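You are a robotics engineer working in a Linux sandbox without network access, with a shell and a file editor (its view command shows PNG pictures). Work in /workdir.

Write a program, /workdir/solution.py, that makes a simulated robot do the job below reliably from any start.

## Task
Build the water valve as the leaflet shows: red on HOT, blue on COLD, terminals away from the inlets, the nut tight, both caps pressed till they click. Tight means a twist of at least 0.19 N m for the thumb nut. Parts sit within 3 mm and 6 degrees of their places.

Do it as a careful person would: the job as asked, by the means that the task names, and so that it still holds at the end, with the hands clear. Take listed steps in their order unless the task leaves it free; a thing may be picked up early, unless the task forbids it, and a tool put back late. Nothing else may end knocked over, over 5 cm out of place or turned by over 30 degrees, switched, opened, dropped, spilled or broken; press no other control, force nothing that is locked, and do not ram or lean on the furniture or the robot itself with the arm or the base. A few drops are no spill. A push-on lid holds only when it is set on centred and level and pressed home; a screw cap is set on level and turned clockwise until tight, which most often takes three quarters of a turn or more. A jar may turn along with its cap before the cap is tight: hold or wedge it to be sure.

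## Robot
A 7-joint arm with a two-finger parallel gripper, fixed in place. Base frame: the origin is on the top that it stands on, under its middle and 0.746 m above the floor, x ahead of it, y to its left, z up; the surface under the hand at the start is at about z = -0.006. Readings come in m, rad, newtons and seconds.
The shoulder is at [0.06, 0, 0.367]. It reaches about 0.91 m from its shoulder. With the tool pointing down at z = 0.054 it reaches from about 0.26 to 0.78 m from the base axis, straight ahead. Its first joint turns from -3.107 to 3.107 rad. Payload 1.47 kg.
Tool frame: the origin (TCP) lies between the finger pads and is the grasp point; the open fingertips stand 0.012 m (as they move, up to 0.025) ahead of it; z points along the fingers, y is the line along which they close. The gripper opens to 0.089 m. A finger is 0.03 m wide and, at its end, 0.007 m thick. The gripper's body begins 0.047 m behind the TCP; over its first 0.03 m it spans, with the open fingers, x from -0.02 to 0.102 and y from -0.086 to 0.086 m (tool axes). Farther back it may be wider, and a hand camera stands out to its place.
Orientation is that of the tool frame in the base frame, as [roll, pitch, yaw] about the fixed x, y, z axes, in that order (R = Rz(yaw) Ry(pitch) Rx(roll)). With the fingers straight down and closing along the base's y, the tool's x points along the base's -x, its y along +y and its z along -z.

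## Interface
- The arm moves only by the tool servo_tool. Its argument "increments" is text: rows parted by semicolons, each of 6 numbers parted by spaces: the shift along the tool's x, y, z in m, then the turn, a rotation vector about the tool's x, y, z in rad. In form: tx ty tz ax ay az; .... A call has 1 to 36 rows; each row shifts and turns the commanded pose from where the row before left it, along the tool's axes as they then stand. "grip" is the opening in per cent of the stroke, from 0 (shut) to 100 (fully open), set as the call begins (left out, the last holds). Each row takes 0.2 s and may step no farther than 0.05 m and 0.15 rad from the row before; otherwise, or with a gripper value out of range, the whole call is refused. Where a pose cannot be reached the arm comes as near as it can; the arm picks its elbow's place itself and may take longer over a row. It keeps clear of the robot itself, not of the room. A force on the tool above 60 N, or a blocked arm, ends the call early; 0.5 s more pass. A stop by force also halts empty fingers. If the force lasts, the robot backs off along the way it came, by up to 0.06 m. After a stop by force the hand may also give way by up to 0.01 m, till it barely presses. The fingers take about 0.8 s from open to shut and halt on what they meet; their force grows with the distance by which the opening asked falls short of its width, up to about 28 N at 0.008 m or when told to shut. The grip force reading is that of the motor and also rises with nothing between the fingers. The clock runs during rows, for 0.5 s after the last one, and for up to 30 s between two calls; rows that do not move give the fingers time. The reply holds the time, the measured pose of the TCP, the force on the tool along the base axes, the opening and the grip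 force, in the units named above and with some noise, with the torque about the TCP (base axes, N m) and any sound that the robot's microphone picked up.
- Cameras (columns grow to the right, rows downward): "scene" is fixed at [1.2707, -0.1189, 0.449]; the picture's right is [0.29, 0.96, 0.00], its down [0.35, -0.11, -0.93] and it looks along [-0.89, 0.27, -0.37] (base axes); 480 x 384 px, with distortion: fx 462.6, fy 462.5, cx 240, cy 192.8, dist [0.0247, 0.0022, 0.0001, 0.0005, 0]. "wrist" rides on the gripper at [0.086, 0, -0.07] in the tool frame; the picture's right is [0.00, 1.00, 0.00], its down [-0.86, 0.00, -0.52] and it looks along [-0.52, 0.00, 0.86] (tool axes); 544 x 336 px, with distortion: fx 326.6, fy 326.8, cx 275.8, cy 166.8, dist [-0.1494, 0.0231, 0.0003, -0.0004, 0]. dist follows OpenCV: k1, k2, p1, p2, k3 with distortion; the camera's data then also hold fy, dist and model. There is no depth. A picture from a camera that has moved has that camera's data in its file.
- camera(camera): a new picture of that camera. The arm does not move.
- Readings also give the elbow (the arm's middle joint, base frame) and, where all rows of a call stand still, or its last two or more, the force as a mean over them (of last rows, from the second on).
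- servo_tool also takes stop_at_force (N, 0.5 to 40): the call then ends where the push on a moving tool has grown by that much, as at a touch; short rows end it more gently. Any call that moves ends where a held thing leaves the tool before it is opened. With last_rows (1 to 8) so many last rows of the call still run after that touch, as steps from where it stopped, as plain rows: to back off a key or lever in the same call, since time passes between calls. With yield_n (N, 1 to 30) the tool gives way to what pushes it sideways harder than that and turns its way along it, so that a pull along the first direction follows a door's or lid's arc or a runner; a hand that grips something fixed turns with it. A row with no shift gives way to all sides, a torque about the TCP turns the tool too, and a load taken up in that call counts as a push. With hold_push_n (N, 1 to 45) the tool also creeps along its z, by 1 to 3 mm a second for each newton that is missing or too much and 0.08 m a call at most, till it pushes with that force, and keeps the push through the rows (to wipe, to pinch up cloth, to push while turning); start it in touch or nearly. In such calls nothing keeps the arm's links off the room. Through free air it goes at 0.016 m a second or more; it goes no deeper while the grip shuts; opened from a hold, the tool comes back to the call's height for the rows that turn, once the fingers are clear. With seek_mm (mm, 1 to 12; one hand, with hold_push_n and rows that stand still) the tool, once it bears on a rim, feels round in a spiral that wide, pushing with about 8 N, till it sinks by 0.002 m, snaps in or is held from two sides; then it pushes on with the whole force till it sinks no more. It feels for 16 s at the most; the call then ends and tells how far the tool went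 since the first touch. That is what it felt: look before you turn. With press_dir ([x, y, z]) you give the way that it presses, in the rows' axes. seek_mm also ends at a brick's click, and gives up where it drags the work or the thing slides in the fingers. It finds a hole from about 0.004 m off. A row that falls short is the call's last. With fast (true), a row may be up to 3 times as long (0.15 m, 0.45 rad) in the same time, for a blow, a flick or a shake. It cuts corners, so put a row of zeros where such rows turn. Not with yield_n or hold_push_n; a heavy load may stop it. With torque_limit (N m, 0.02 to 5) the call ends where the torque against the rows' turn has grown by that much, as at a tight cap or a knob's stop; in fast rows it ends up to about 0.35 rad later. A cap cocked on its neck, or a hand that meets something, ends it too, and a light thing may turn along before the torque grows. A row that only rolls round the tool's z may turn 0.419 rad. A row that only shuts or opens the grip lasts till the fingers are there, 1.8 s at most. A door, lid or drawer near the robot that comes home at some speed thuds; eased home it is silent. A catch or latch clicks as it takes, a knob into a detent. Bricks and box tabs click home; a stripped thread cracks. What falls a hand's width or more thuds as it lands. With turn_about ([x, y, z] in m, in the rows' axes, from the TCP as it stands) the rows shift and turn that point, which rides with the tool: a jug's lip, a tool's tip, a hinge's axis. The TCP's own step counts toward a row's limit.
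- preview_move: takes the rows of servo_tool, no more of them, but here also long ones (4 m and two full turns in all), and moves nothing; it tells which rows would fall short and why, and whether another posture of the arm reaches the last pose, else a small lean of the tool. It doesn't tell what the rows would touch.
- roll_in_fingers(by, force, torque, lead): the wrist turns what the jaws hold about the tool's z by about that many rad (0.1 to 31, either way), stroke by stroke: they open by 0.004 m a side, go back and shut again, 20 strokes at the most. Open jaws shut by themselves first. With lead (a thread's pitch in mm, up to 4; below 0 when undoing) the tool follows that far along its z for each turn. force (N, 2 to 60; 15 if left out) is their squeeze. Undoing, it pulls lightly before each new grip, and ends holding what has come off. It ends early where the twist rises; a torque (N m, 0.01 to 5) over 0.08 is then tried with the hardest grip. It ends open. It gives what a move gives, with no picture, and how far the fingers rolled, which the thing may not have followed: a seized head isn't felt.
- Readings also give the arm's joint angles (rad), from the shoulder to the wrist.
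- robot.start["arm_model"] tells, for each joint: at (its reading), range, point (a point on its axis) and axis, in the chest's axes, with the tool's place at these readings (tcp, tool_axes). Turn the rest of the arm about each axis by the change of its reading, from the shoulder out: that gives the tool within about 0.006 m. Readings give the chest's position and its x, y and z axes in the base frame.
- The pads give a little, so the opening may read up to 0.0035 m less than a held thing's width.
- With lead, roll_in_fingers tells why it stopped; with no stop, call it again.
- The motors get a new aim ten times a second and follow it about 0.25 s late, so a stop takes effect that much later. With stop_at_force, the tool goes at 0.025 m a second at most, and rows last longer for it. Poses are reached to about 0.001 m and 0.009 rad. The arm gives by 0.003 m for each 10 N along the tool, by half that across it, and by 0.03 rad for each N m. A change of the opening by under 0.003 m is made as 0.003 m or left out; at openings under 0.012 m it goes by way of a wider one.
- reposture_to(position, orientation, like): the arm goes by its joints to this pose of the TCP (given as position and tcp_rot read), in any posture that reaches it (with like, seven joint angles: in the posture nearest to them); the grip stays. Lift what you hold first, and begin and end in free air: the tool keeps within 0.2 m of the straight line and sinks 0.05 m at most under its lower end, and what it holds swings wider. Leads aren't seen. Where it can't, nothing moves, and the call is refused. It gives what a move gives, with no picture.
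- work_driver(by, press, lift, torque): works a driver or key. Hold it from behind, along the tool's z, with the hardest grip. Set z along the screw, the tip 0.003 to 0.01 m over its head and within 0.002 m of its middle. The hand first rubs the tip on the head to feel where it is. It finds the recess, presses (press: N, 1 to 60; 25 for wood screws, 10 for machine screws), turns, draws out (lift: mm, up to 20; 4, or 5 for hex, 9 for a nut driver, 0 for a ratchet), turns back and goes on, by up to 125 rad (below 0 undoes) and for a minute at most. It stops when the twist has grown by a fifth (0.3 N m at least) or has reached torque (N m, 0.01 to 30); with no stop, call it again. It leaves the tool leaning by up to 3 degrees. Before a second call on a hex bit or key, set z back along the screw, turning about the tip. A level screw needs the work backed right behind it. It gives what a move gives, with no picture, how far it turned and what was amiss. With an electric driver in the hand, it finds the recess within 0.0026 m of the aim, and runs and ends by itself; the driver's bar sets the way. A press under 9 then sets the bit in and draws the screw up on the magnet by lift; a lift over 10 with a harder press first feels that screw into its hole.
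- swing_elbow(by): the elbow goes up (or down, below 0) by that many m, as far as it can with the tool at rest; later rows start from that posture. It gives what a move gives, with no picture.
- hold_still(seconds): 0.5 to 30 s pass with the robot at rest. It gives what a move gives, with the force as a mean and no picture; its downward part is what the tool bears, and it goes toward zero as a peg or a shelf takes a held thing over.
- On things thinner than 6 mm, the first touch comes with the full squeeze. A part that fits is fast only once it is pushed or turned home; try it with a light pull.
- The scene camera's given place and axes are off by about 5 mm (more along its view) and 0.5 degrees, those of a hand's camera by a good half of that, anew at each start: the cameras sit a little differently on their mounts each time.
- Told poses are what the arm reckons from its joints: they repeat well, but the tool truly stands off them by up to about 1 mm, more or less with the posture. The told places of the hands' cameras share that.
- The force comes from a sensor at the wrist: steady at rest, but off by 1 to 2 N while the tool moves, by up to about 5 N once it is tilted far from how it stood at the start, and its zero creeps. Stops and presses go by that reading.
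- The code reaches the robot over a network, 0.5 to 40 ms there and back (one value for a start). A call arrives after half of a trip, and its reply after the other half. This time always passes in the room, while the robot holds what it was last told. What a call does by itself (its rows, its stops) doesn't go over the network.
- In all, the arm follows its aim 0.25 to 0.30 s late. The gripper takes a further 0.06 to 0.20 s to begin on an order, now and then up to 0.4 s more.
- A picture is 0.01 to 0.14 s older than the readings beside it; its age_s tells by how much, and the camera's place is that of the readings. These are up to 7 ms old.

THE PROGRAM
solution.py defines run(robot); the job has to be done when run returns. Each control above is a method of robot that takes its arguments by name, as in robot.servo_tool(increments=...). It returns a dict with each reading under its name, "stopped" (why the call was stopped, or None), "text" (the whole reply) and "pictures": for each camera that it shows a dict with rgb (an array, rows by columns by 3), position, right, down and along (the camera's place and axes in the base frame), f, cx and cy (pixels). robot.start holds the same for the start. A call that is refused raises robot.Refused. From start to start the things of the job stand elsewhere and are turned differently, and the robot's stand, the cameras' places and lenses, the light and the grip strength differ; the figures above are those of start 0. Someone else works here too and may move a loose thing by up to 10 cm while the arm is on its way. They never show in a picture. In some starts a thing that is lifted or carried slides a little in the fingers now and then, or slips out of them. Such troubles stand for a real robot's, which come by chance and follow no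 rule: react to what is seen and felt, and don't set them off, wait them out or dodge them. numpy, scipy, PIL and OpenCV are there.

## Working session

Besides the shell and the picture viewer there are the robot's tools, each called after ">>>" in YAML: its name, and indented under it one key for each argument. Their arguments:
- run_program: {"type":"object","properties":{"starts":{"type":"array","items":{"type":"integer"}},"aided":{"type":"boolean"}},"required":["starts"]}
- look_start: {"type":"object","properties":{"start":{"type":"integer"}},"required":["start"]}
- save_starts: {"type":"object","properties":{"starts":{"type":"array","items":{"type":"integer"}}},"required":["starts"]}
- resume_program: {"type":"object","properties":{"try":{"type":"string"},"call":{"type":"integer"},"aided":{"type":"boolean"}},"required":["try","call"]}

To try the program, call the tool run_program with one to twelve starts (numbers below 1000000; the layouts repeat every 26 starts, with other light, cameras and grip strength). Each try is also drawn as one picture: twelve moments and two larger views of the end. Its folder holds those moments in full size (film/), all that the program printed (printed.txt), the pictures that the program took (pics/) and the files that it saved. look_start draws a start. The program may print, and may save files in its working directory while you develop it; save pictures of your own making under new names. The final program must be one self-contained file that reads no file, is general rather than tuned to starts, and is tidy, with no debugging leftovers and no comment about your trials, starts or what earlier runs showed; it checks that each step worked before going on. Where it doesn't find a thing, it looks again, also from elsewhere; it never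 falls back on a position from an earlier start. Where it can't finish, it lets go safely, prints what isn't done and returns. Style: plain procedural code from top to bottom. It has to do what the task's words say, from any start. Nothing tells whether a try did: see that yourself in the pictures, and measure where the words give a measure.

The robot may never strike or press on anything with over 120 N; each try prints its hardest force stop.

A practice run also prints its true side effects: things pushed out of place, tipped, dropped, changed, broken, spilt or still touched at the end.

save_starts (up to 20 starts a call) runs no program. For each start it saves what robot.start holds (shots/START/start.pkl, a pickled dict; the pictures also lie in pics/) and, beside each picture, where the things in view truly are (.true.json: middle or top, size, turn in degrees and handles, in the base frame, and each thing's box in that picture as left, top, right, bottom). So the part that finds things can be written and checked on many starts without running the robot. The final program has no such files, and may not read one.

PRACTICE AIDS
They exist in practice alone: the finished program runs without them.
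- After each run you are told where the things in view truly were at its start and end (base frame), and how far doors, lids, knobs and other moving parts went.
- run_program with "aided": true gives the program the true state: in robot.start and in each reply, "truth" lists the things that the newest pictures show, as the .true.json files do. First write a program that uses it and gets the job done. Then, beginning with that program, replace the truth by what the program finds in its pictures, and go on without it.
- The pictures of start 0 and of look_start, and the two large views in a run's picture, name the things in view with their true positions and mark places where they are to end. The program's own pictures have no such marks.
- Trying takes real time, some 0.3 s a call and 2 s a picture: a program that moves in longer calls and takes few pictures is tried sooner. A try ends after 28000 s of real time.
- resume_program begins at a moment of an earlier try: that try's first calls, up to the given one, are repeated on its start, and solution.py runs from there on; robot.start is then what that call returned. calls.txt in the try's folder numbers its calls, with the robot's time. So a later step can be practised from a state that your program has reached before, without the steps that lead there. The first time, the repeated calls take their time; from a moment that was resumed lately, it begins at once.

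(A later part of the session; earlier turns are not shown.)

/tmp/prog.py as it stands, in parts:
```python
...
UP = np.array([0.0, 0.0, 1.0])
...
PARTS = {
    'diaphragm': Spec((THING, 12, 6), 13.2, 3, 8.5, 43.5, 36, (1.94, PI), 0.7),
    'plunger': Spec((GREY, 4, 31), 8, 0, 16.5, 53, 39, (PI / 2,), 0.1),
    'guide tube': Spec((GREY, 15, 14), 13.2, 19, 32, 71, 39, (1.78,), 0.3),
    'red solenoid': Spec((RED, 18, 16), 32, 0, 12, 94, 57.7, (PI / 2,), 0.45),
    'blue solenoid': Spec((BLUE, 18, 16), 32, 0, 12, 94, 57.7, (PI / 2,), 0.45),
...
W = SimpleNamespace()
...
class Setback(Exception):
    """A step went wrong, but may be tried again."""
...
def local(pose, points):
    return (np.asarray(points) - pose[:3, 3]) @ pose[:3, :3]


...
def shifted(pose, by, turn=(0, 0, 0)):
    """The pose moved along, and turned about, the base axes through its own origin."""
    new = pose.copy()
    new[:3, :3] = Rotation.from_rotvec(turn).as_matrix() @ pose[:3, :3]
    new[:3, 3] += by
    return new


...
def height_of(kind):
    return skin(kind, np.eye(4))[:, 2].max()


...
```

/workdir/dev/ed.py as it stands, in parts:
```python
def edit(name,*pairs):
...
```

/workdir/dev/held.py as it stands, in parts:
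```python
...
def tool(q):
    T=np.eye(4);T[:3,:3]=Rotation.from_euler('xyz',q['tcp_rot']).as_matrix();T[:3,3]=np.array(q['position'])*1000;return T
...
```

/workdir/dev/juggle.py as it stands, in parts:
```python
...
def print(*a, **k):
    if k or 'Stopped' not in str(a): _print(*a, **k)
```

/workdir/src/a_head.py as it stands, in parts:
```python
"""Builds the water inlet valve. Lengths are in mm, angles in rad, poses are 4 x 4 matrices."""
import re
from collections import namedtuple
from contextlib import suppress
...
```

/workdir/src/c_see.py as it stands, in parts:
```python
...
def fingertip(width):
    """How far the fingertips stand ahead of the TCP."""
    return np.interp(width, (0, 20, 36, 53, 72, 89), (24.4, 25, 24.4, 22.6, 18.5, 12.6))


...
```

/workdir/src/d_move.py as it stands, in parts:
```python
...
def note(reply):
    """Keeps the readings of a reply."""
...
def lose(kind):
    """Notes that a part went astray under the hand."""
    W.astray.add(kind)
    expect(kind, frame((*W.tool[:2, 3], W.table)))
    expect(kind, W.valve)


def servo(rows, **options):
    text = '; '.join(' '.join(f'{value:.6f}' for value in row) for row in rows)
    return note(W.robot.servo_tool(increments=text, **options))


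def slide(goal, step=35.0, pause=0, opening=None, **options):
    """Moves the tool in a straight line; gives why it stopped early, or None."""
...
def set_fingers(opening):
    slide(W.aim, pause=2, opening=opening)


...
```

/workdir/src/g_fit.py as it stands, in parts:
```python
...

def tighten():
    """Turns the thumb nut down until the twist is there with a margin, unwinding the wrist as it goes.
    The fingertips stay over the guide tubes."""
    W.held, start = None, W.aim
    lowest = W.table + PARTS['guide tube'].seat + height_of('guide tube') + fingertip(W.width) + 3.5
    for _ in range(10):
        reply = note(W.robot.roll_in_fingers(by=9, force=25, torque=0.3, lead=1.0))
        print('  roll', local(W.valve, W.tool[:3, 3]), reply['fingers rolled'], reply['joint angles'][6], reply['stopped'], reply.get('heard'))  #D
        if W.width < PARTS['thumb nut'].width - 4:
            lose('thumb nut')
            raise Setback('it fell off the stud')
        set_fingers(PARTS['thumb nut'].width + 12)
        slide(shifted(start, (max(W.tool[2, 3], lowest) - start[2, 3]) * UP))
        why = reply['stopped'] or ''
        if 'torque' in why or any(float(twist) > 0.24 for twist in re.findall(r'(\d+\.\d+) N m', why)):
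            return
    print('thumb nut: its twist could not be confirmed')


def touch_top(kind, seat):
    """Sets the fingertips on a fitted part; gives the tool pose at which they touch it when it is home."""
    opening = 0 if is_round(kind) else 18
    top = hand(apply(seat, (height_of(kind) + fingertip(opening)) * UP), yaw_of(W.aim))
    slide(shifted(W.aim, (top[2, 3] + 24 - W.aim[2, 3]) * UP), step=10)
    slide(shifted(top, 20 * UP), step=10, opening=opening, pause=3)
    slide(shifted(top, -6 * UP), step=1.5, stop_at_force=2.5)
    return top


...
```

```bash
cd /workdir/dev; cat > /workdir/solution.py <<'E'
import numpy as np
def run(robot):
    Z='0 0 0 0 0 0'
    def show(tag,r):
        nut=[(t['centre'],t['yaw']) for t in r.get('truth') or [] if 'nut' in t['name'] or 'sol' in t['name']]
        print(tag,r['time_s'],r['position'][2],round(r['tcp_rot'][2],3),'T',r['torque'],'w',r['width'],r['grasp_force'],r['stopped'],nut)
    show('start',robot.start)
    for dz in (0,0.002):
        r=robot.servo_tool(increments=f'0 0 {dz} 0 0 0;'+Z)
        for lim in (0.15,0.2,0.23,0.26,0.29):
            r=robot.servo_tool(increments=';'.join([Z]*5),grip=0)
            r=robot.servo_tool(increments=';'.join(['0 0 0 0 0 0.04']*15),torque_limit=lim);show(('turn',dz,lim),r)
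            r=robot.servo_tool(increments=';'.join([Z]*3),grip=42)
            r=robot.servo_tool(increments=';'.join(['0 0 0 0 0 -0.1']*3))
E
```

```text
(no output)
```

>>> resume_program:
  try: "035_start96"
  call: 507
  aided: true

```text
start 96: the program ran to its end; ended at 989 s after 42 calls; force stops 0; side effects: valve tube hot is still touched; picture: runs/036_start96/film.png
truly, at the start (base frame, m): 
truly, at the end (base frame, m): 
start 910.4 0.1182 -0.326 T [0.05, 0.03, 0.0] w 0.038 0.0 None []
('turn', 0, 0.15) 915.1 0.118 -0.516 T [0.02, 0.0, -0.08] w 0.0239 24.4 stopped in row 7: the torque grew by the amount asked; the commanded pose is now the measured one []
('turn', 0, 0.2) 922.5 0.1178 -0.555 T [0.05, -0.06, -0.04] w 0.0243 24.9 stopped in row 10: the torque grew by the amount asked; the commanded pose is now the measured one []
('turn', 0, 0.23) 929.7 0.1174 -0.557 T [0.02, 0.01, -0.04] w 0.0243 25.4 stopped in row 9: the torque grew by the amount asked; the commanded pose is now the measured one []
('turn', 0, 0.26) 937.2 0.1172 -0.594 T [0.09, -0.01, 0.0] w 0.0243 24.7 stopped in row 10: the torque grew by the amount asked; the commanded pose is now the measured one []
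('turn', 0, 0.29) 946.2 0.1168 -0.892 T [0.06, -0.01, 0.06] w 0.0247 24.3 None []
('turn', 0.002, 0.15) 952.7 0.1157 -0.599 T [0.1, -0.06, 0.01] w 0.0243 25.2 stopped in row 2: the torque grew by the amount asked; the commanded pose is now the measured one []
('turn', 0.002, 0.2) 959.7 0.1155 -0.565 T [-0.02, 0.0, -0.08] w 0.0243 24.9 stopped in row 8: the torque grew by the amount asked; the commanded pose is now the measured one []
('turn', 0.002, 0.23) 967.1 0.1153 -0.571 T [0.08, 0.01, -0.07] w 0.0243 25.3 stopped in row 9: the torque grew by the amount asked; the commanded pose is now the measured one []
('turn', 0.002, 0.26) 976.5 0.115 -0.862 T [0.06, -0.07, 0.15] w 0.0247 24.6 None []
('turn', 0.002, 0.29) 986.0 0.1152 -1.152 T [0.12, -0.06, 0.25] w 0.0243 25.4 None []
```

```bash
cd /workdir/dev; cat > e.py <<'E'
from ed import edit
s=open('../src/g_fit.py').read()
old=s[s.index('def tighten():'):s.index('def touch_top')]
new='''def unwind(start):
    """Lets go of the thumb nut and turns the wrist back, with the fingertips over the guide tubes."""
    width = PARTS['thumb nut'].width
    lowest = W.table + PARTS['guide tube'].seat + height_of('guide tube') + fingertip(width) + 3.5
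    set_fingers(width + 12)
    slide(shifted(start, (max(W.tool[2, 3], lowest) - start[2, 3]) * UP))


def tighten():
    """Rolls the thumb nut down until the twist is there with a margin. Where the rolling doesn't show
    that, the twist is tried in one slow turn with the hardest grip."""
    W.held, start = None, W.aim
    for count in range(10):
        why = note(W.robot.roll_in_fingers(by=9, force=25, torque=0.3, lead=1.0))['stopped'] or ''
        print('  roll', local(W.valve, W.tool[:3, 3]), W.reply['fingers rolled'], W.reply['joint angles'][6], why, W.reply.get('heard'))  #D
        if W.width < PARTS['thumb nut'].width - 4:
            lose('thumb nut')
            raise Setback('it fell off the stud')
        unwind(start)
        if 'torque' not in why and (why or count >= 4):
            set_fingers(0)
            why = servo([(0, 0, 0, 0, 0, 0.04)] * 15, torque_limit=0.22)['stopped'] or ''
            print('  twist', why, W.width)  #D
            unwind(start)
        if 'torque' in why:
            return
    print('thumb nut: its twist could not be confirmed')


'''
edit('g',(old,new))
edit('a',('import re\n',''))
E
python3 e.py; grep -n "re\.\(find\|search\|match\)" ../src/*.py; python3 build.py; cat ../src/c_see.py ../src/e_find.py
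```

```text
1567 lines
# ---------------------------------------------------------------- pictures

def soft(value, width):
    return np.clip(0.5 + value / width, 0, 1)


def fingertip(width):
    """How far the fingertips stand ahead of the TCP."""
    return np.interp(width, (0, 20, 36, 53, 72, 89), (24.4, 25, 24.4, 22.6, 18.5, 12.6))


def prepare(shot, tool, width):
    """Turns a wrist picture into layers of edge direction and of colour class."""
    told = frame(np.multiply(shot['position'], 1000))
    told[:3, :3] = Rotation.from_matrix(np.transpose([shot['right'], shot['down'], shot['along']])).as_matrix()
    pic = SimpleNamespace(told=told, as_taken=True, focal=np.array([shot['f'], shot.get('fy', shot['f'])]),
                          centre=np.array([shot['cx'], shot['cy']]), dist=np.array(shot.get('dist', np.zeros(5)), float))
    rgb = np.asarray(shot['rgb'], np.float32)
    pic.open = np.ones(rgb.shape[:2], np.uint8)
    for side in (-1, 1):
        finger = np.vstack([grid((-18, 18), (width / 2 - 3, width / 2 + out), [fingertip(width) - back])
                            for out, back in ((11, -2), (34, 45), (50, 80))]) * (1, side, 1)
        cv2.fillConvexPoly(pic.open, cv2.convexHull(project(pic, apply(tool, finger)).astype(np.int32)), 0)

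    logs = np.log(cv2.GaussianBlur(rgb, (0, 0), 0.9) + 6)
    red, blue = logs[..., 0] - logs[..., 1], logs[..., 2] - logs[..., 1]
    green = -0.6 * red - 0.4 * blue
    sample = (green > 0.07) & (red < -0.05) & (blue < 0.08) & (pic.open > 0)
    if sample.mean() > 0.03:
        W.green, W.red = np.median(green[sample]), np.median(red[sample])
    table = soft(green / W.green - 0.52, 0.3) * soft(red / W.red - 0.35, 0.3) * soft(0.24 - blue, 0.1)
    thing = 1 - table
    grey = thing * soft(0.3 - abs(red), 0.15) * soft(0.4 - abs(blue), 0.15)
    lighting = cv2.GaussianBlur(np.dstack([(table + 0.01) * logs[..., 1], table + 0.01]), (0, 0), 7)
    dimness = lighting[..., 0] / lighting[..., 1] - logs[..., 1]
    dark, glint = soft(dimness - 0.35, 0.3), 0.65 * np.maximum(soft(-dimness - 0.3, 0.2), soft(rgb.min(2) - 215, 30))
    glare = 0.75 * thing * soft(logs[..., 1] - np.median(logs[..., 1]) + 0.1, 0.15) * soft(blue + 0.32, 0.1)
    classes = [table, thing, np.maximum(soft(red - 0.3, 0.2), glare * soft(red - 0.11, 0.08)),
               np.maximum(soft(blue - red - 0.5, 0.2) * soft(blue - 0.14, 0.1), glare * soft(blue - red - 0.19, 0.08) * soft(blue - 0.04, 0.08)),
               thing * np.maximum(soft(-blue - 0.3, 0.2), glint), grey, grey * dark, grey * (1 - dark)]

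    sharp = cv2.GaussianBlur(rgb, (0, 0), 0.6)
    shade = np.dstack([np.log(sharp + 15), 2 * green])
    dx, dy = (cv2.Scharr(shade, -1, i, 1 - i, scale=1 / 32) for i in (1, 0))
    xx, yy, xy = (dx * dx).sum(2), (dy * dy).sum(2), (dx * dy).sum(2)
    total = xx + yy + 0.06 ** 2
    layers = np.rint(100 * np.stack([(xx - yy) / total, 2 * xy / total] + classes)).astype(np.int8)
    pic.layers = np.pad(layers, ((0, 0), (BORDER, BORDER), (BORDER, BORDER)))
    pic.tones = (32 * sharp - 16 * sharp.mean(2, keepdims=True)).astype(np.int16)
    return pic


def camera(pic, mount=None):
    mount = W.mount if mount is None else mount
    return pic.told @ shifted(np.eye(4), mount[:3], mount[3:] / 1000)


def project(pic, points, mount=None):
    seen = local(camera(pic, mount), points)
    x, y = (seen[..., i] / np.maximum(seen[..., 2], 5) for i in (0, 1))
    k1, k2, p1, p2, k3 = pic.dist
    r2 = np.minimum(x * x + y * y, 2)
    scale = 1 + r2 * (k1 + r2 * (k2 + r2 * k3)) + 2 * (p1 * y + p2 * x)
    return np.stack([x * scale + p2 * r2, y * scale + p1 * r2], -1) * pic.focal + pic.centre


def unproject(pic, pixel, height):
    """The point at that height which a pixel shows."""
    flat = ((np.asarray(pixel, float) - pic.centre) / pic.focal).reshape(1, 1, 2)
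    eye = camera(pic)
    ray = eye[:3, :3] @ np.append(cv2.undistortPoints(flat, np.eye(3), pic.dist), 1)
    return eye[:3, 3] + ray * (height - eye[2, 3]) / min(ray[2], -0.05)


def shown(pic, pixels, margin=2):
    """Which pixels lie in the picture and not behind the fingers."""
    size = np.array(pic.open.shape[::-1])
    col, row = np.clip(np.rint(pixels), 0, size - 1).astype(int).T
    return ((pixels >= margin) & (pixels < size - margin)).all(-1) & (pic.open[row, col] > 0)


def without(pic, things, margin=4):
    """The picture with these things, given as kinds and poses, left out."""
    rest = SimpleNamespace(**dict(vars(pic), open=pic.open.copy()))
    for kind, pose in things:
        for _, points in pieces(kind, pose):
            cv2.fillConvexPoly(rest.open, cv2.convexHull(np.rint(project(pic, points)).astype(np.int32)), 0)
    rest.open = cv2.erode(rest.open, np.ones((2 * margin + 1, 2 * margin + 1)))
    return rest


def changes(pic, earlier):
    """The picture with all that an earlier one from the same place also shows counted as table."""
    now, then = (cv2.GaussianBlur(np.log(np.float32(view.tones + view.tones.mean(2, keepdims=True) + 400)), (0, 0), 0.8)
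                 for view in (pic, earlier))
    corners = apply(W.valve, grid((-70, 70), (-80, 25), (25,)))
    warp = cv2.getPerspectiveTransform(*(np.float32(project(view, corners)) for view in (earlier, pic)))
    then = cv2.warpPerspective(then, warp, pic.open.shape[::-1], borderMode=cv2.BORDER_REPLICATE)
    now -= np.median(now - then, axis=(0, 1))
    now, then = (np.dstack([logs.mean(2), 2.5 * np.diff(logs)]) for logs in (now, then))
    near = np.ones((3, 3))
    new = soft(np.maximum(now - cv2.dilate(then, near), cv2.erode(then, near) - now).max(2) - 0.12, 0.12)
    new = np.pad(cv2.morphologyEx(new, cv2.MORPH_CLOSE, near), BORDER)
    new *= np.pad(0.3 + 0.7 * without(pic, W.fitted, 1).open, BORDER)
    layers = pic.layers * new
    layers[:TABLE] = pic.layers[:TABLE] * np.minimum(0.3 + 2 * cv2.dilate(new, near), 1)
    layers[TABLE] = np.maximum(pic.layers[TABLE], 100 - 100 * new)
    return SimpleNamespace(**dict(vars(pic), layers=layers.astype(np.int8), as_taken=False))


def layer_at(pic, layer, pixels):
    col, row = np.clip(np.rint(pixels) + BORDER, 0, np.array(pic.layers.shape[:0:-1]) - 1).astype(int).T
    return pic.layers[layer, row, col] / 100


def edges_in(pic, kind, pose, spacing):
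    """The shape's edge points, their pixels, their normals in the picture and their weights."""
    eye = camera(pic)[:3, 3]
    pitch = spacing * np.linalg.norm(eye - pose[:3, 3]) / pic.focal[0]
    points, along, weight = outline(kind, pose, eye, pitch * (2 if kind == 'valve' else 1))
    pixels, ahead = project(pic, apply(pose, [points, points + 0.1 * along]))
    normal = (ahead - pixels)[:, ::-1] * (1, -1)
    return points, pixels, normal / (np.linalg.norm(normal, axis=1, keepdims=True) + 1e-9), weight


def sweep(pic, layer, pixels, weight, reach):
    """A weighted sum of a layer over the pixels, for each shift of them by up to reach."""
    windows = sliding_window_view(pic.layers[layer], (2 * reach + 1, 2 * reach + 1))
    col, row = np.clip(np.rint(pixels) + BORDER - reach, 0, np.array(windows.shape[1::-1]) - 1).astype(int).T
    return np.einsum('i,ijk->jk', np.float32(weight / 100), windows[row, col].astype(np.float32))


def edge_sweep(pic, pixels, normal, weight, reach):
    return (sweep(pic, EDGE_COS, pixels, weight * (normal[:, 0] ** 2 - normal[:, 1] ** 2), reach)
            + sweep(pic, EDGE_SIN, pixels, weight * 2 * normal[:, 0] * normal[:, 1], reach))


def scores(pic, kind, pose, reach):
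    """How well, from 0 to 1, a shape fits a picture for each shift by up to reach pixels."""
    _, pixels, normal, weight = edges_in(pic, kind, pose, 2)
    edge = edge_sweep(pic, pixels, normal, weight / weight[weight > 0].sum(), reach)

    corner = np.floor(pixels.min(0)) - 8
    canvas = np.zeros(np.minimum(pixels.max(0) - corner + 9, 900).astype(int)[::-1], np.uint8)
    from_top = local(pose, pic.told[:3, 3])[2] > 0
    patches = pieces(kind, pose)[::1 if from_top else -1]
    patches += [(None, apply(pose, circle(x, y, z1 if from_top else z0, r, 16)[:, :3]))
                for x, y, z0, z1, r in SHAPES[kind].get('holes', ()) if r < 10]
    for paint, points in patches:
        shape = cv2.convexHull(np.rint((project(pic, points) - corner) * 8).astype(np.int32))
        paint = (abs(pose[2, 2]) < 0.7 and GREY) if paint == MIRROR else paint
        cv2.fillConvexPoly(canvas, shape, paint or 1, shift=3)
    outside = cv2.distanceTransform(np.uint8(canvas == 0), cv2.DIST_L2, 3)
    canvas[(outside > 2) & (outside < 5)] = TABLE
    shares, weights = {}, []
    for paint in np.unique(canvas[canvas > 1]):
        spots = np.argwhere(canvas == paint)[:, ::-1] + corner
        weights += [len(spots) if paint in (DARK, LIGHT) else 1] * int(paint != TABLE)
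        spots = spots[::len(spots) // 90 + 1]
        shares[paint] = sweep(pic, paint, spots, np.full(len(spots), 1 / len(spots)), reach)
    bare = shares.pop(TABLE, 1)
    colour = sum(weight * share for weight, share in zip(weights, shares.values())) / max(sum(weights), 1)
    if kind in SHINY and pic.as_taken:
        # Steel with bare table all round takes on its colour. Only a fallen part lies against something.
        colour = np.minimum(colour * np.maximum(0.4 + 1.4 * bare ** 3, bool(W.astray)), 1)
    return np.sqrt(np.maximum(edge, 0) * colour * (0.4 + 0.6 * bare))


def match(pic, kind, pose, reach):
    """Slides a shape by up to reach pixels; gives the best score and the pose there."""
    score = scores(pic, kind, pose, reach)
    best = np.unravel_index(score.argmax(), score.shape)
    centre = middle(kind, pose)
    return score[best], shifted(pose, unproject(pic, project(pic, centre) + best[::-1] - reach, centre[2]) - centre)


def likeness(pic, kind, pose, reach=2):
    """How well, from 0 to 1, a shape's edges show in their place; 1 where too much is hidden to tell."""
    _, pixels, normal, weight = edges_in(pic, kind, pose, 2)
    weight = 1.0 * (weight > 0) * shown(pic, pixels)
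    return edge_sweep(pic, pixels, normal, weight / weight.sum(), reach).max() if weight.mean() > 0.3 else 1


def nearest_edges(pic, pixels, normal, reach):
    """How far along each normal the clearest nearby edge lies, and how strong it is."""
    steps = np.arange(-reach - 1, reach + 1.01, 0.25)
    profile = 0
    for aside in (-1, 0, 1):
        spots = (pixels + aside * normal[:, ::-1] * (1, -1))[:, None] + normal[:, None] * steps[:, None]
        profile += cv2.remap(pic.tones, spots.astype(np.float32), None, cv2.INTER_CUBIC, borderMode=cv2.BORDER_REPLICATE) / 48
    rise = np.linalg.norm(profile[:, 6:] - profile[:, :-6], axis=2)
    before, here, after, steps = rise[:, :-2], rise[:, 1:-1], rise[:, 2:], steps[4:-4]
    merit = np.sqrt(here) * ((here >= before) & (here > after)) * np.exp(-0.7 * (steps / reach) ** 2)
    best = np.arange(len(merit)), merit.argmax(1)
    finer = 0.125 * (before - after)[best] / np.minimum((before - 2 * here + after)[best], -1e-6)
    return steps[best[1]] + np.clip(finer, -0.2, 0.2), merit[best] ** 2


def refine(pics, kind, pose, free, reaches=(3, 2, 1.5)):
    """Fits a shape's edges to pictures. free lists what may change: 0 to 2 its place, 3 to 5 its
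    turn, 6 to 11 the camera's mounting. Gives the pose; the mounting is kept in W."""
    free = list(free)
    for reach in reaches:
        found = []
        for pic in pics:
            points, pixels, normal, weight = edges_in(pic, kind, pose, 2)
            offset, strength = nearest_edges(pic, pixels, normal, reach)
            good = (strength > 4) & (weight > 0) & shown(pic, pixels, 4)
            found.append((pic, points[good], (pixels + normal * offset[:, None])[good], normal[good]))

        def changed(values):
            change = np.zeros(12)
            change[free] = values
            return shifted(pose, change[:3], change[3:6] / 50), W.mount + change[6:]

        def misfit(values):
            new, mount = changed(values)
            return np.concatenate([((project(pic, apply(new, points), mount) - pixels) * normal).sum(1)
                                   for pic, points, pixels, normal in found] + [0.05 * values])

        pose, W.mount = changed(least_squares(misfit, np.zeros(len(free)), loss='cauchy', f_scale=reach / 4,
                                              max_nfev=10, xtol=1e-3, ftol=1e-4).x)
    return pose


def blobs(pic, paint, radius, height, count):
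    """The places at that height where the picture best shows a patch of that colour and radius."""
    size = radius * pic.focal[0] / np.linalg.norm(unproject(pic, pic.centre, height) - camera(pic)[:3, 3])
    layer, table = (pic.layers[i, BORDER:-BORDER, BORDER:-BORDER] / np.float32(100) for i in (paint, TABLE))
    inner, outer = (int(size * factor) | 1 for factor in (1.5, 4))
    patch = cv2.GaussianBlur(cv2.blur(layer * pic.open, (inner, inner)), (0, 0), 1 + size / 8)
    merit = (patch - cv2.blur(layer, (outer, outer))) * cv2.blur(table, (outer + 8, outer + 8))
    peaks = np.argwhere((merit == cv2.dilate(merit, np.ones((inner + 6, inner + 6)))) & (merit > 0.06))
    peaks = peaks[np.argsort(-merit[tuple(peaks.T)])[:count]]
    return [unproject(pic, peak[::-1], height) for peak in peaks], size


# ---------------------------------------------------------------- finding things

def best_of(results):
    return max(results, key=lambda result: result[0], default=(0, None))


def find_valve():
    """Looks over the table from high up until the valve shows."""
    found = []
    for direction in (0, 0.45, -0.45, 0.9, -0.9):
        pic = picture_from(from_polar(380, PI + direction, 390, 0, -0.5))
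        for place in blobs(pic, THING, 65, W.table + 15, 3)[0]:
            poses = [frame(place - 15 * UP, yaw) @ frame((0, 27, 0)) for yaw in np.arange(60) * PI / 30]
            _, pose = best_of(match(pic, 'valve', pose, 24) for pose in poses)
            pose = refine([pic], 'valve', match(pic, 'valve', pose, 24)[1], (0, 1, 5))
            found.append((match(pic, 'valve', pose, 1)[0], pose))
        score, W.valve = best_of(found)
        print('valve', round(float(score), 2))  #D
        if score > 0.45:
            break
    if score < 0.35:
        raise Trouble('the valve was not found')
    return pic


def survey(height, wide=False):
    """Pictures of the table all round the valve; a wide survey also covers where parts may roll to."""
    near = [(-330, -190), (-330, 60), (-110, 60), (-110, -190), (110, -190), (110, 60), (330, 60), (330, -190)]
    spots = [apply(W.valve, (x, y, 0)) for x, y in near]
    if wide:
        spots += [spot for spot in apply(W.valve, grid((330, 110, -110, -330), (-370,), (0,))) if spot[0] > 160]
    return [picture_from(view_down(spot, height)) for spot in spots]


def find_leaflet(pics):
    """Finds the front edge of the leaflet as the border of the table that no picture shows."""
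    cells = grid(np.arange(-700, 700, 5), np.arange(-200, 700, 5), (0,))
    bare, seen = np.zeros(len(cells)), np.zeros(len(cells), bool)
< truncated lines 277-334 >
...5))
    W.table = W.valve[2, 3]
    print('measured', W.valve[:3, 3].round(1), round(yaw_of(W.valve), 3), 'mount', W.mount.round(1), 'rise', round(rise, 1), [round(float(match(pic, 'valve', W.valve, 0)[0]), 2) for pic in pics])  #D
    return pics


def is_round(kind):
    return 'boxes' not in SHAPES[kind]


def upright(pose):
    return pose[2, 2] > 0.99999


def resting_poses(kind, fallen):
    """The ways in which a part can rest on the table, with its middle over the origin."""
    poses = []
    for lean in PARTS[kind].leans if fallen else (0,):
        yaws = [0] if is_round(kind) and lean in (0, PI) else np.arange(24) * PI / (24 if kind == 'yoke plate' else 12)
        spins = (0,) if is_round(kind) or not lean else np.linspace(-0.35, PI + 0.35, 7)
        for pose in (frame(yaw=yaw, lean=lean, spin=spin) for yaw in yaws for spin in spins):
            poses.append(shifted(pose, (*-middle(kind, pose)[:2], W.table - skin(kind, pose)[:, 2].min())))
    if kind == 'yoke plate':
        poses = [frame((0, 0, W.table + (0 if fallen else 12)), yaw) for yaw in np.arange(24) * PI / 24]
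    return poses


def terminal_score(pic, kind, pose):
    """How well a picture shows a solenoid with its terminals where the pose has them."""
    block = project(pic, apply(pose, grid((-7, 0, 7), (17.5, 20), (12, 19))))
    return match(pic, kind, pose, 3)[0] + 0.25 * layer_at(pic, PARTS[kind].patch[0], block).mean()


def settle(pics, kind, pose, free=(0, 1)):
    """A part's pose fitted to pictures, with its turn on the table where that shows."""
    if kind.endswith('solenoid'):
        pose = refine(pics, kind, pose, free)
        ends = [pose] if abs(pose[2, 2]) > 0.9 else [pose, flipped(kind, pose)]
        spun = [end @ frame(yaw=yaw) for end in ends for yaw in np.arange(90) * PI / 45]
        spun = [other for other in spun if other[2, 1] > min(pose[2, 1], -0.35) - 0.05]
        pose = max(spun, key=lambda pose: sum(terminal_score(pic, kind, pose) for pic in pics[:3]))
    return refine(pics, kind, pose, free if is_round(kind) and abs(pose[2, 2]) > 0.99 else (*free, 5))


def on_worktop(place):
    x, y, _ = local(W.valve, place)
    return (abs(x) < 600 and -450 < y < 320 and not (abs(x) < 80 and -86 < y < 32)
            and room(np.array([*place[:2], W.table])) > -25)


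def in_view(pic, kind, pose):
    return shown(pic, project(pic, hull(kind, pose))).all()


def on_fixtures(kind, pose):
    """The share of a part that would lie where something else has been since the start."""
    points = apply(pose, np.outer(np.linspace(0.1, 0.9, 5), UP * height_of(kind)))
    return np.mean((W.fixtures.query(points)[0] < 6) | (room(points) < 3))


def agreement(pics, kind, pose, reach):
    """A part's mean score, leaving out the pictures that show it worst."""
    ranked = sorted(match(pic, kind, pose, reach)[0] for pic in pics)
    return np.mean(ranked[len(ranked) // 3:]) - (0.13 * on_fixtures(kind, pose) if W.wary else 0)


def search(pics, kind, fallen=False, near=None):
    """Where the pictures show such a part on the table, or near a place: scores and poses, the best first."""
    paint, radius, height = PARTS[kind].patch
    poses, found = resting_poses(kind, fallen), []
    for pic in pics:
        places, size = blobs(pic, paint, radius, W.table + (min(height, radius) if fallen else height), 8)
        for place in filter(on_worktop, places) if near is None else [near]:
            if near is None and sum(score for score, pose in found if np.linalg.norm((middle(kind, pose) - place)[:2]) < 15) > 0.6:
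                continue
            score, pose = best_of(match(pic, kind, shifted(pose, (*place[:2], 0)), int(min(max(size, 20 * fallen) + 4, 30))) for pose in poses)
            views = [view for view in pics if in_view(view, kind, pose)]
            views = sorted(views, key=lambda view: np.linalg.norm(view.told[:3, 3] - pose[:3, 3]))[:5 if near is None else 8]
            if score > 0.3 and views and agreement(views, kind, pose, 5) > 0.3:
                pose = settle(views, kind, pose)
                found.append((agreement(views, kind, pose, 2), pose))
    found.sort(key=lambda result: -result[0])
    return [(score, pose) for i, (score, pose) in enumerate(found) if all(apart(pose, other) > 12 for _, other in found[:i])]


def overlap(part, other):
    return gap(part.kind, local(part.pose, skin(other.kind, other.pose))).min() < -1 or apart(part.pose, other.pose) < 8


def has_room(kind, pose):
    """Whether a part in that pose stays out of the table, the valve and the fitted parts."""
    points = skin(kind, pose)
    gaps = [gap(other, local(place, points)).min() for other, place in [('valve', W.valve)] + W.fitted]
    return min(points[:, 2].min() - W.table, *gaps) > -3.5


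def take_stock(pics, sought=None):
    """Brings the list of loose parts up to date. A part's lead is how much better it fits the
    pictures than anything else in its place. The sought kind is also looked for on other faces."""
    kinds = sorted({kind for kind, _, _ in STEPS[len(W.fitted):]})
    found = [SimpleNamespace(kind=kind, pose=pose, score=score - 0.04 * fallen)
             for kind in kinds for fallen in range(1 + (kind == sought)) for score, pose in search(pics, kind, fallen)
             if score > 0.3 and has_room(kind, pose)]
    for part in found:
        rivals = [other for other in found if other is not part and apart(part.pose, other.pose) < 70]
        score, part.rival = best_of((other.score, other.kind) for other in rivals if overlap(part, other) or overlap(other, part))
        part.lead = part.score - score
    W.loose = found + [part for part in W.loose
                       if part.pose is W.valve or sum(in_view(pic, part.kind, part.pose) for pic in pics) < 2]
    return found


def promise(part):
    """How likely it is that a part is what and where it seems, and can be taken."""
    misses = sum(apart(part.pose, tool) < 25 for tool in W.misses)
    return part.score + 2 * min(part.lead, 0) - 0.06 * misses


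def pictures_round(kind, pose):
    """Slanting pictures of a part from the sides that the hand can reach."""
    place = middle(kind, pose)
    height = 160 if gap('valve', local(W.valve, place)) > 90 else 200
    for count, tilts in ((6, [0]), (12, [0, 0.3, -0.2]), (18, [0, 0.3, -0.2, 0.45])):
        tools = []
        for heading in np.arctan2(pose[1, 2], pose[0, 2]) + np.arange(count) * 2 * PI / count:
            eye = apply(frame((*place[:2], W.table), heading), (-0.89 * height, 0, height))
            tools += [tool for tool in (hand(eye, heading, tilt) @ frame(-EYE) for tilt in tilts) if can_reach(tool)][:1]
        if len(tools) >= 4:
            break
    return [picture_from(tool) for tool in sorted(tools, key=lambda tool: polar(tool)[3])]


def any_attitude(pics, kind, place):
    """The score and the pose of a part that lies near a place at any angle, as when it leans on something."""
    views = [pic for pic in pics if shown(pic, project(pic, place), 15)]
    offsets, reach = grid(*[np.arange(-14, 15)] * 3), 26
    shifts = [(pic, np.rint(project(pic, place + offsets) - project(pic, place)).clip(-reach, reach).astype(int).T + reach)
              for pic in views[::1 + len(views) // 6]]

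    def placed(pose):
        pose = shifted(pose, place - apply(pose, min(PARTS[kind].patch[2], height_of(kind) / 2) * UP))
        total = np.mean([scores(pic, kind, pose, reach)[row, col] for pic, (col, row) in shifts], axis=0)
        return total.max(), shifted(pose, offsets[total.argmax()])

    def polished(pose):
        for reaches in ((4, 3), (2, 1.5)):
            clear = sorted(views, key=lambda pic: match(pic, kind, pose, 2)[0])[len(views) // 3:]
            pose = refine(clear, kind, pose, range(6), reaches)
        return agreement(views, kind, pose, 1) * has_room(kind, pose), pose

    if len(views) < 2:
        return 0, None
    random = np.random.default_rng(0)
    turns = Rotation.from_quat(random.normal(size=(120 if is_round(kind) else 400, 4))).as_rotvec()
    found = [placed(shifted(frame(), 0, turn)) for turn in turns]
    for count, spread in ((8, 0.2), (4, 0.1)):
        found = sorted(found, key=lambda result: -result[0])[:count]
        found = [best_of([best] + [placed(shifted(best[1], 0, turn)) for turn in random.normal(0, spread, (10, 3))]) for best in found]
    return best_of(polished(pose) for _, pose in found)


def mouth(pic, pose, height, widest):
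    """The radius inside which the end face of a part, at that height, is no longer plain."""
    radii = widest - np.arange(35) / 10
    pixels = np.float32([project(pic, apply(pose, circle(0, 0, height, radius, 72)[:, :3])) for radius in radii])
    shades = np.log(cv2.remap(pic.tones, pixels, None, cv2.INTER_CUBIC).max(2).clip(0) + 240.0).reshape(35, 12, 6).mean(2)
    differs = abs(shades - shades[0]) > 0.08
    differs[-1] = True
    return np.median(radii[differs.argmax(0)].reshape(2, 6).mean(0))


def foot_down(pics, kind, pose):
    """The pose, or the pose end over end where the pictures show the foot, with its wider mouth, at the top."""
    mark, height = SHAPES[kind].get('mark'), height_of(kind)
    if not mark and kind not in REVERSIBLE:
        return pose
    evidence = pose[2, 2] * (0.05 if kind in W.astray else 0.7)
    if kind.endswith('solenoid'):
        evidence += 10 * (agreement(pics, kind, pose, 1) - agreement(pics, kind, flipped(kind, pose), 1))
        print('    block', round(float(evidence), 2))  #D
    for pic in pics if mark else ():
        eye = local(pose, camera(pic)[:3, 3])
        facing = (eye[2] - height / 2) / np.linalg.norm(eye)
        if abs(facing) > 0.45 and in_view(pic, kind, pose):
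            radius = mouth(pic, refine([pic], kind, pose, (0, 1), (2, 1.5)), height * (facing > 0), mark + 1.6)
            evidence += facing ** 3 * np.clip(mark - radius, -0.4, 0.4)
            print('    mouth', np.array([facing, radius]))  #D
    print('  ends', round(float(evidence), 2))  #D
    return flipped(kind, pose) if evidence < 0 else pose


def look_on_table(hunch):
    """Looks for a part near a place; gives its score, its pose and the pictures. A part that isn't
    plainly standing is also looked at from all round."""
    kind = hunch.kind
    pics = [picture_from(view_down(middle(kind, hunch.pose), 135, aside)) for aside in (-45, 45)]
    seen = [part for part in take_stock(pics, kind) if part.kind == kind and apart(part.pose, hunch.pose) < 45]
    W.loose = [other for other in W.loose if not any(other is same for same in seen)]
    part = max(seen, key=promise, default=None)
    print('locate', kind, hunch.pose[:2, 3].round(), round(float(promise(hunch)), 2), part and np.array([*part.pose[:2, 3].round(), part.pose[2, 2], part.score, part.lead]))  #D
    if part is None or (part.lead < -0.05 and part.score - part.lead > 0.68):
        return 0, None, pics
    pose = foot_down(pics, kind, part.pose)
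    rise = (settle(pics, kind, pose, (0, 1, 2)) - pose)[2, 3]
    if kind not in W.astray and upright(pose) and part.score > 0.55 and part.lead > 0.05 and abs(rise) < 4.5:
        return part.score, pose, pics

    pics += pictures_round(kind, part.pose)
    place = middle(kind, part.pose)
    score, pose = best_of(found for fallen in (False, True) for found in search(pics, kind, fallen, place))
    print('  round', len(pics), round(float(score), 2), pose is not None and pose[:3, 2:].T.ravel())  #D
    if score:
        pose = settle(pics, kind, pose, (0, 1, 2))
    if score < 0.7 and len(pics) > 3 and W.astray:
        leaning_score, leaning = any_attitude(pics, kind, place)
        print('  any', round(float(leaning_score), 2), leaning is not None and leaning[:3, 2:].T.ravel())  #D
        score, pose = best_of([(score, pose), (leaning_score - 0.05, leaning)])
    if not score or (part.rival not in (None, kind) and best_of(search(pics, part.rival, False, place))[0] > score + 0.03):
        return 0, None, pics
    return score, foot_down(pics, kind, pose), pics


def look_on_valve(kind):
    """The same for a part that fell on the valve: it is sought where the pictures of the valve have changed."""
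    pics = [changes(picture_from(tool), earlier) for tool, earlier in W.bare_valve]
    score, pose = best_of(any_attitude(pics, kind, place) for place in new_patches(pics, kind))
    print('on valve', kind, round(float(score), 2), pose is not None and between(W.valve, pose)[:3, 2:].T.ravel())  #D
    return score, score and foot_down(pics, kind, pose), pics


def new_patches(pics, kind):
    """Places on the valve where most of the pictures show the part's colour."""
    paint, radius, _ = PARTS[kind].patch
    cells = apply(W.valve, grid(np.arange(-99, 100, 3), np.arange(-105, 52, 3), np.arange(9, 112, 3)))
    votes = np.sort([layer_at(pic, paint, project(pic, cells)) for pic in pics], axis=0)[len(pics) // 4:].mean(0)
    votes = uniform_filter(votes.reshape(67, 53, 35) ** 3, 3 if radius < 10 else 5).ravel()
    places = []
    while votes.max() > 0.12 and len(places) < 3:
        places.append(cells[votes.argmax()])
        print('  patch', local(W.valve, places[-1]).round(), votes.max().round(2))  #D
        votes[np.linalg.norm(cells - places[-1], axis=1) < 25] = 0
    return places


def locate(kind):
    """Finds a loose part of that kind and measures it from close by; gives it and the pictures.
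    Each further round surveys the table anew from another height and follows up weaker hunches."""
    empty = []
    for height, least, enough in ((None, 0.45, 0.5), (230, 0.4, 0.5), (300, 0.3, 0.44), (180, 0.2, 0.42)):
        last_round = height == 180
        W.wary = (kind in W.astray or height is not None) and not last_round
        if last_round:
            W.astray.add(kind)
            empty = []
        if height:
            take_stock(survey(height, wide=height == 300 or last_round), kind)
        if height == 300:
            expect(kind, W.valve)
        for _ in range(8):
            hunches = [part for part in W.loose if part.kind == kind and promise(part) > least
                       and (part.score > 0.62 or all(apart(part.pose, pose) > 30 for pose in empty))]
            if not hunches:
                break
            hunch = max(hunches, key=promise)
            W.loose = [part for part in W.loose if part is not hunch]
            if hunch.pose is not W.valve and not on_worktop(hunch.pose[:3, 3]):
                continue
            score, pose, pics = look_on_valve(kind) if hunch.pose is W.valve else look_on_table(hunch)
            if score > enough and (W.astray or upright(pose) or score > enough + 0.12):
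                part = SimpleNamespace(kind=kind, pose=pose, score=max(score, 0.7), lead=1.0)
                W.loose = [other for other in W.loose if other.pose is not W.valve and not overlap(part, other)] + [part]
                return part, pics
            if score < 0.44:
                empty.append(hunch.pose)
    raise Trouble('it was not found')
```

>>> run_program:
  starts: [96,57,61,132]

```text
start 96: the program ran to its end; ended at 1156 s after 692 calls; force stops 0; side effects: none; picture: runs/037_start96/film.png
truly, at the start (base frame, m): 
truly, at the end (base frame, m): 
All parts are fitted.
real 1094 cpu 63 mem 289

start 57: the program ran to its end; ended at 1004 s after 592 calls; force stops 0; side effects: none; picture: runs/037_start57/film.png
truly, at the start (base frame, m): valve diaphragm middle [0.736, -0.121, 0.007], turned -175.0 degrees; valve plunger middle [0.761, -0.214, 0.015], turned -61.0 degrees; guide tube middle [0.671, 0.043, 0.026], turned 121.0 degrees; red solenoid middle [0.373, 0.076, 0.012], turned -24.0 degrees; inlet screen middle [0.589, 0.085, 0.01], turned 64.0 degrees; valve diaphragm middle [0.618, 0.002, 0.007], turned 120.0 degrees; valve plunger middle [0.602, 0.049, 0.015], turned 164.0 degrees; guide tube middle [0.645, -0.213, 0.026], turned -102.0 degrees; blue solenoid middle [0.355, -0.12, 0.012], turned 131.0 degrees; inlet screen middle [0.523, -0.232, 0.01], turned 125.0 degrees; yoke plate middle [0.324, -0.196, 0.012], turned -177.0 degrees; red dust cap middle [0.421, -0.179, 0.012], turned -10.0 degrees; blue dust cap middle [0.339, -0.294, 0.012], turned 173.0 degrees; thumb nut middle [0.473, 0.046, 0.007], turned 64.0 degrees; plate rest middle [0.324, -0.196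, 0.005], turned -177.0 degrees; leaflet middle [0.613, -0.38, 0.132], turned -171.0 degrees
truly, at the end (base frame, m): guide tube middle [0.574, -0.139, 0.065], turned 107.0 degrees; red solenoid middle [0.575, -0.146, 0.07], turned -173.0 degrees; guide tube middle [0.516, -0.146, 0.065], turned -95.0 degrees; blue solenoid middle [0.517, -0.154, 0.07], turned -174.0 degrees; yoke plate middle [0.545, -0.143, 0.084], turned -174.0 degrees; red dust cap middle [0.567, -0.087, 0.062], turned -64.0 degrees; blue dust cap middle [0.51, -0.094, 0.062], turned 157.0 degrees; thumb nut middle [0.545, -0.142, 0.094], turned -3.0 degrees; plate rest middle [0.324, -0.196, 0.005], turned -177.0 degrees; plunger holder middle [0.734, -0.168, 0.006], turned -173.0 degrees; leaflet middle [0.613, -0.38, 0.132], turned -171.0 degrees
All parts are fitted.
real 902 cpu 60 mem 263

start 61: the program ran to its end; ended at 1056 s after 616 calls; force stops 0; side effects: none; picture: runs/037_start61/film.png
truly, at the start (base frame, m): valve diaphragm middle [0.29, -0.025, 0.008], turned 49.0 degrees; valve plunger middle [0.439, 0.134, 0.016], turned 28.0 degrees; guide tube middle [0.57, -0.117, 0.027], turned 170.0 degrees; red solenoid middle [0.681, -0.335, 0.013], turned 11.0 degrees; inlet screen middle [0.237, 0.201, 0.011], turned 0.0 degrees; valve diaphragm middle [0.224, 0.014, 0.008], turned 122.0 degrees; valve plunger middle [0.253, 0.12, 0.016], turned -150.0 degrees; guide tube middle [0.302, 0.236, 0.027], turned 124.0 degrees; blue solenoid middle [0.556, -0.302, 0.013], turned 130.0 degrees; inlet screen middle [0.479, 0.063, 0.011], turned -40.0 degrees; yoke plate middle [0.67, -0.096, 0.013], turned -40.0 degrees; red dust cap middle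 [0.311, -0.206, 0.013], turned -140.0 degrees; blue dust cap middle [0.63, -0.193, 0.013], turned -126.0 degrees; thumb nut middle [0.311, -0.098, 0.008], turned 141.0 degrees; plate rest middle [0.67, -0.096, 0.006], turned -40.0 degrees; plunger holder middle [0.343, 0.14, 0.016], turned -41.0 degrees
truly, at the end (base frame, m): guide tube middle [0.474, -0.037, 0.066], turned 159.0 degrees; red solenoid middle [0.435, 0.007, 0.071], turned -41.0 degrees; guide tube middle [0.43, 0.001, 0.066], turned 68.0 degrees; blue solenoid middle [0.479, -0.031, 0.071], turned -41.0 degrees; yoke plate middle [0.452, -0.018, 0.085], turned -41.0 degrees; red dust cap middle [0.396, -0.038, 0.063], turned -51.0 degrees; blue dust cap middle [0.44, -0.076, 0.063], turned -57.0 degrees; thumb nut middle [0.452, -0.017, 0.095], turned 108.0 degrees; plunger holder middle [0.343, 0.14, 0.016], turned -41.0 degrees; plate rest middle [0.67, -0.096, 0.006], turned -40.0 degrees; leaflet middle [0.62, 0.206, 0.132], turned -48.0 degrees
All parts are fitted.
real 1004 cpu 71 mem 269

start 132: the program ran to its end; ended at 1050 s after 622 calls; force stops 0; side effects: none; picture: runs/037_start132/film.png
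truly, at the start (base frame, m): valve diaphragm middle [0.567, 0.015, -0.001], turned -68.0 degrees; valve plunger middle [0.295, 0.14, 0.007], turned 141.0 degrees; guide tube middle [0.379, 0.068, 0.018], turned -50.0 degrees; red solenoid middle [0.703, 0.144, 0.004], turned -95.0 degrees; inlet screen middle [0.155, 0.258, 0.002], turned 91.0 degrees; valve diaphragm middle [0.388, 0.178, -0.001], turned -172.0 degrees; valve plunger middle [0.706, 0.202, 0.007], turned 130.0 degrees; guide tube middle [0.33, 0.199, 0.018], turned -13.0 degrees; blue solenoid middle [0.456, 0.087, 0.004], turned -39.0 degrees; inlet screen middle [0.507, 0.152, 0.002], turned 153.0 degrees; yoke plate middle [0.681, 0.343, 0.004], turned 25.0 degrees; red dust cap middle [0.801, 0.259, 0.004], turned -77.0 degrees; blue dust cap middle [0.563, 0.146, 0.004], turned -65.0 degrees; thumb nut middle [0.645, 0.197, -0.001], turned -126.0 degrees; leaflet middle [0.391, 0.479, 0.123], turned -3.0 degrees; plunger holder middle [0.325, 0.288, -0.002], turned 3.0 degrees
truly, at the end (base frame, m): guide tube middle [0.484, 0.25, 0.057], turned -37.0 degrees; red solenoid middle [0.484, 0.257, 0.061], turned 3.0 degrees; guide tube middle [0.542, 0.253, 0.057], turned -30.0 degrees; blue solenoid middle [0.542, 0.261, 0.061], turned 4.0 degrees; yoke plate middle [0.513, 0.252, 0.076], turned 4.0 degrees; red dust cap middle [0.487, 0.198, 0.054], turned -4.0 degrees; blue dust cap middle [0.545, 0.201, 0.054], turned 107.0 degrees; thumb nut middle [0.512, 0.251, 0.086], turned -180.0 degrees; plate rest middle [0.681, 0.343, -0.003], turned 25.0 degrees; plunger holder middle [0.325, 0.288, -0.002], turned 3.0 degrees; leaflet middle [0.391, 0.479, 0.123], turned -3.0 degrees
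blue solenoid: it is no longer where it was seen; trying again
All parts are fitted.
real 934 cpu 66 mem 261
```

```bash
cd /workdir/dev; grep -E "  (roll|twist)" ../runs/037_start*/dev.txt | cut -c1-220; grep -E "press|eased" ../runs/037_start*/dev.txt | cut -c1-200
```

```text
../runs/037_start132/dev.txt:#424   roll [ -0.23   0.24 122.2 ] 9.006 2.536  None
../runs/037_start132/dev.txt:#427   roll [ -0.76  -0.33 120.  ] 9.006 2.557  None
../runs/037_start132/dev.txt:#430   roll [ -0.24  -0.06 121.  ] 9.006 2.557  None
../runs/037_start132/dev.txt:#433   roll [ -0.67  -0.44 121.9 ] 9.006 2.553  None
../runs/037_start132/dev.txt:#436   roll [ -0.57  -0.44 121.6 ] 2.007 2.143 the twist at the wrist rose to the torque asked for None
../runs/037_start57/dev.txt:#432   roll [  0.51   0.02 120.8 ] 9.006 2.325  None
../runs/037_start57/dev.txt:#435   roll [ -0.18  -0.7  122.4 ] 9.006 2.32  None
../runs/037_start57/dev.txt:#438   roll [  0.2   -0.04 121.  ] 9.006 2.3  None
../runs/037_start57/dev.txt:#441   roll [ -0.02  -0.22 122.4 ] 9.006 2.304  None
../runs/037_start57/dev.txt:#444   roll [ -0.13  -0.31 121.8 ] 1.833 1.96 it turns too hard, or the strokes slip, at about 0.27 N m None
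../runs/037_start57/dev.txt:#448   twist stopped in row 4: the torque grew by the amount asked; the commanded pose is now the measured one 24.5
../runs/037_start61/dev.txt:#462   roll [ -0.89  -0.1  121.2 ] 9.006 2.777  None
../runs/037_start61/dev.txt:#465   roll [ -0.47  -0.13 119.  ] 9.006 2.773  None
../runs/037_start61/dev.txt:#468   roll [ -0.62  -0.26 120.  ] 9.006 2.766  None
../runs/037_start61/dev.txt:#471   roll [ -0.34  -0.28 121.1 ] 9.006 2.756  None
../runs/037_start61/dev.txt:#474   roll [ -0.89  -0.1  122.6 ] 3.892 0.375 the twist at the wrist rose to the torque asked for None
../runs/037_start96/dev.txt:#531   roll [ -0.33  -0.25 122.  ] 9.006 2.71  None
../runs/037_start96/dev.txt:#534   roll [ -0.03  -0.06 120.7 ] 9.006 2.716  None
../runs/037_start96/dev.txt:#537   roll [ -0.43  -0.35 121.6 ] 9.006 2.721  None
../runs/037_start96/dev.txt:#540   roll [ -0.13  -0.06 119.7 ] 9.006 2.714  None
../runs/037_start96/dev.txt:#543   roll [  0.17  -0.36 121.2 ] 9.006 2.866  None
../runs/037_start96/dev.txt:#547   twist stopped in row 7: the torque grew by the amount asked; the commanded pose is now the measured one 24.299999999999997
../runs/037_start132/dev.txt:#580   eased [-28.82 -52.5  100.2 ] [-0.2, 0.3, 1.0]
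../runs/037_start132/dev.txt:#618   press [-2.2, -0.6, 19.4] None snap
../runs/037_start132/dev.txt:#619   eased [ 25.33 -53.23  99.9 ] [0.8, -0.2, 3.0]
../runs/037_start57/dev.txt:#554   press [-1.8, 0.4, 19.4] None snap
../runs/037_start57/dev.txt:#555   eased [-25.54 -53.18 100.2 ] [0.8, -0.4, 3.5]
../runs/037_start57/dev.txt:#588   press [-2.4, -0.4, 20.1] None snap
../runs/037_start57/dev.txt:#589   eased [ 32.17 -53.08 100.3 ] [0.8, -0.3, 3.3]
../runs/037_start61/dev.txt:#578   press [-2.0, -0.4, 20.3] None snap
../runs/037_start61/dev.txt:#579   eased [-30.78 -53.41 100.8 ] [0.3, -0.3, 0.4]
../runs/037_start61/dev.txt:#612   press [-3.0, 0.7, 20.6] None snap
../runs/037_start61/dev.txt:#613   eased [ 25.83 -53.82 100.5 ] [0.0, 0.1, 2.8]
../runs/037_start96/dev.txt:#651   press [-2.7, 0.0, 20.4] None snap
../runs/037_start96/dev.txt:#652   eased [-32.38 -50.56 100.4 ] [0.9, -0.8, 2.2]
../runs/037_start96/dev.txt:#689   eased [ 29.71 -51.82 100.4 ] [0.7, -0.9, 1.9]
```

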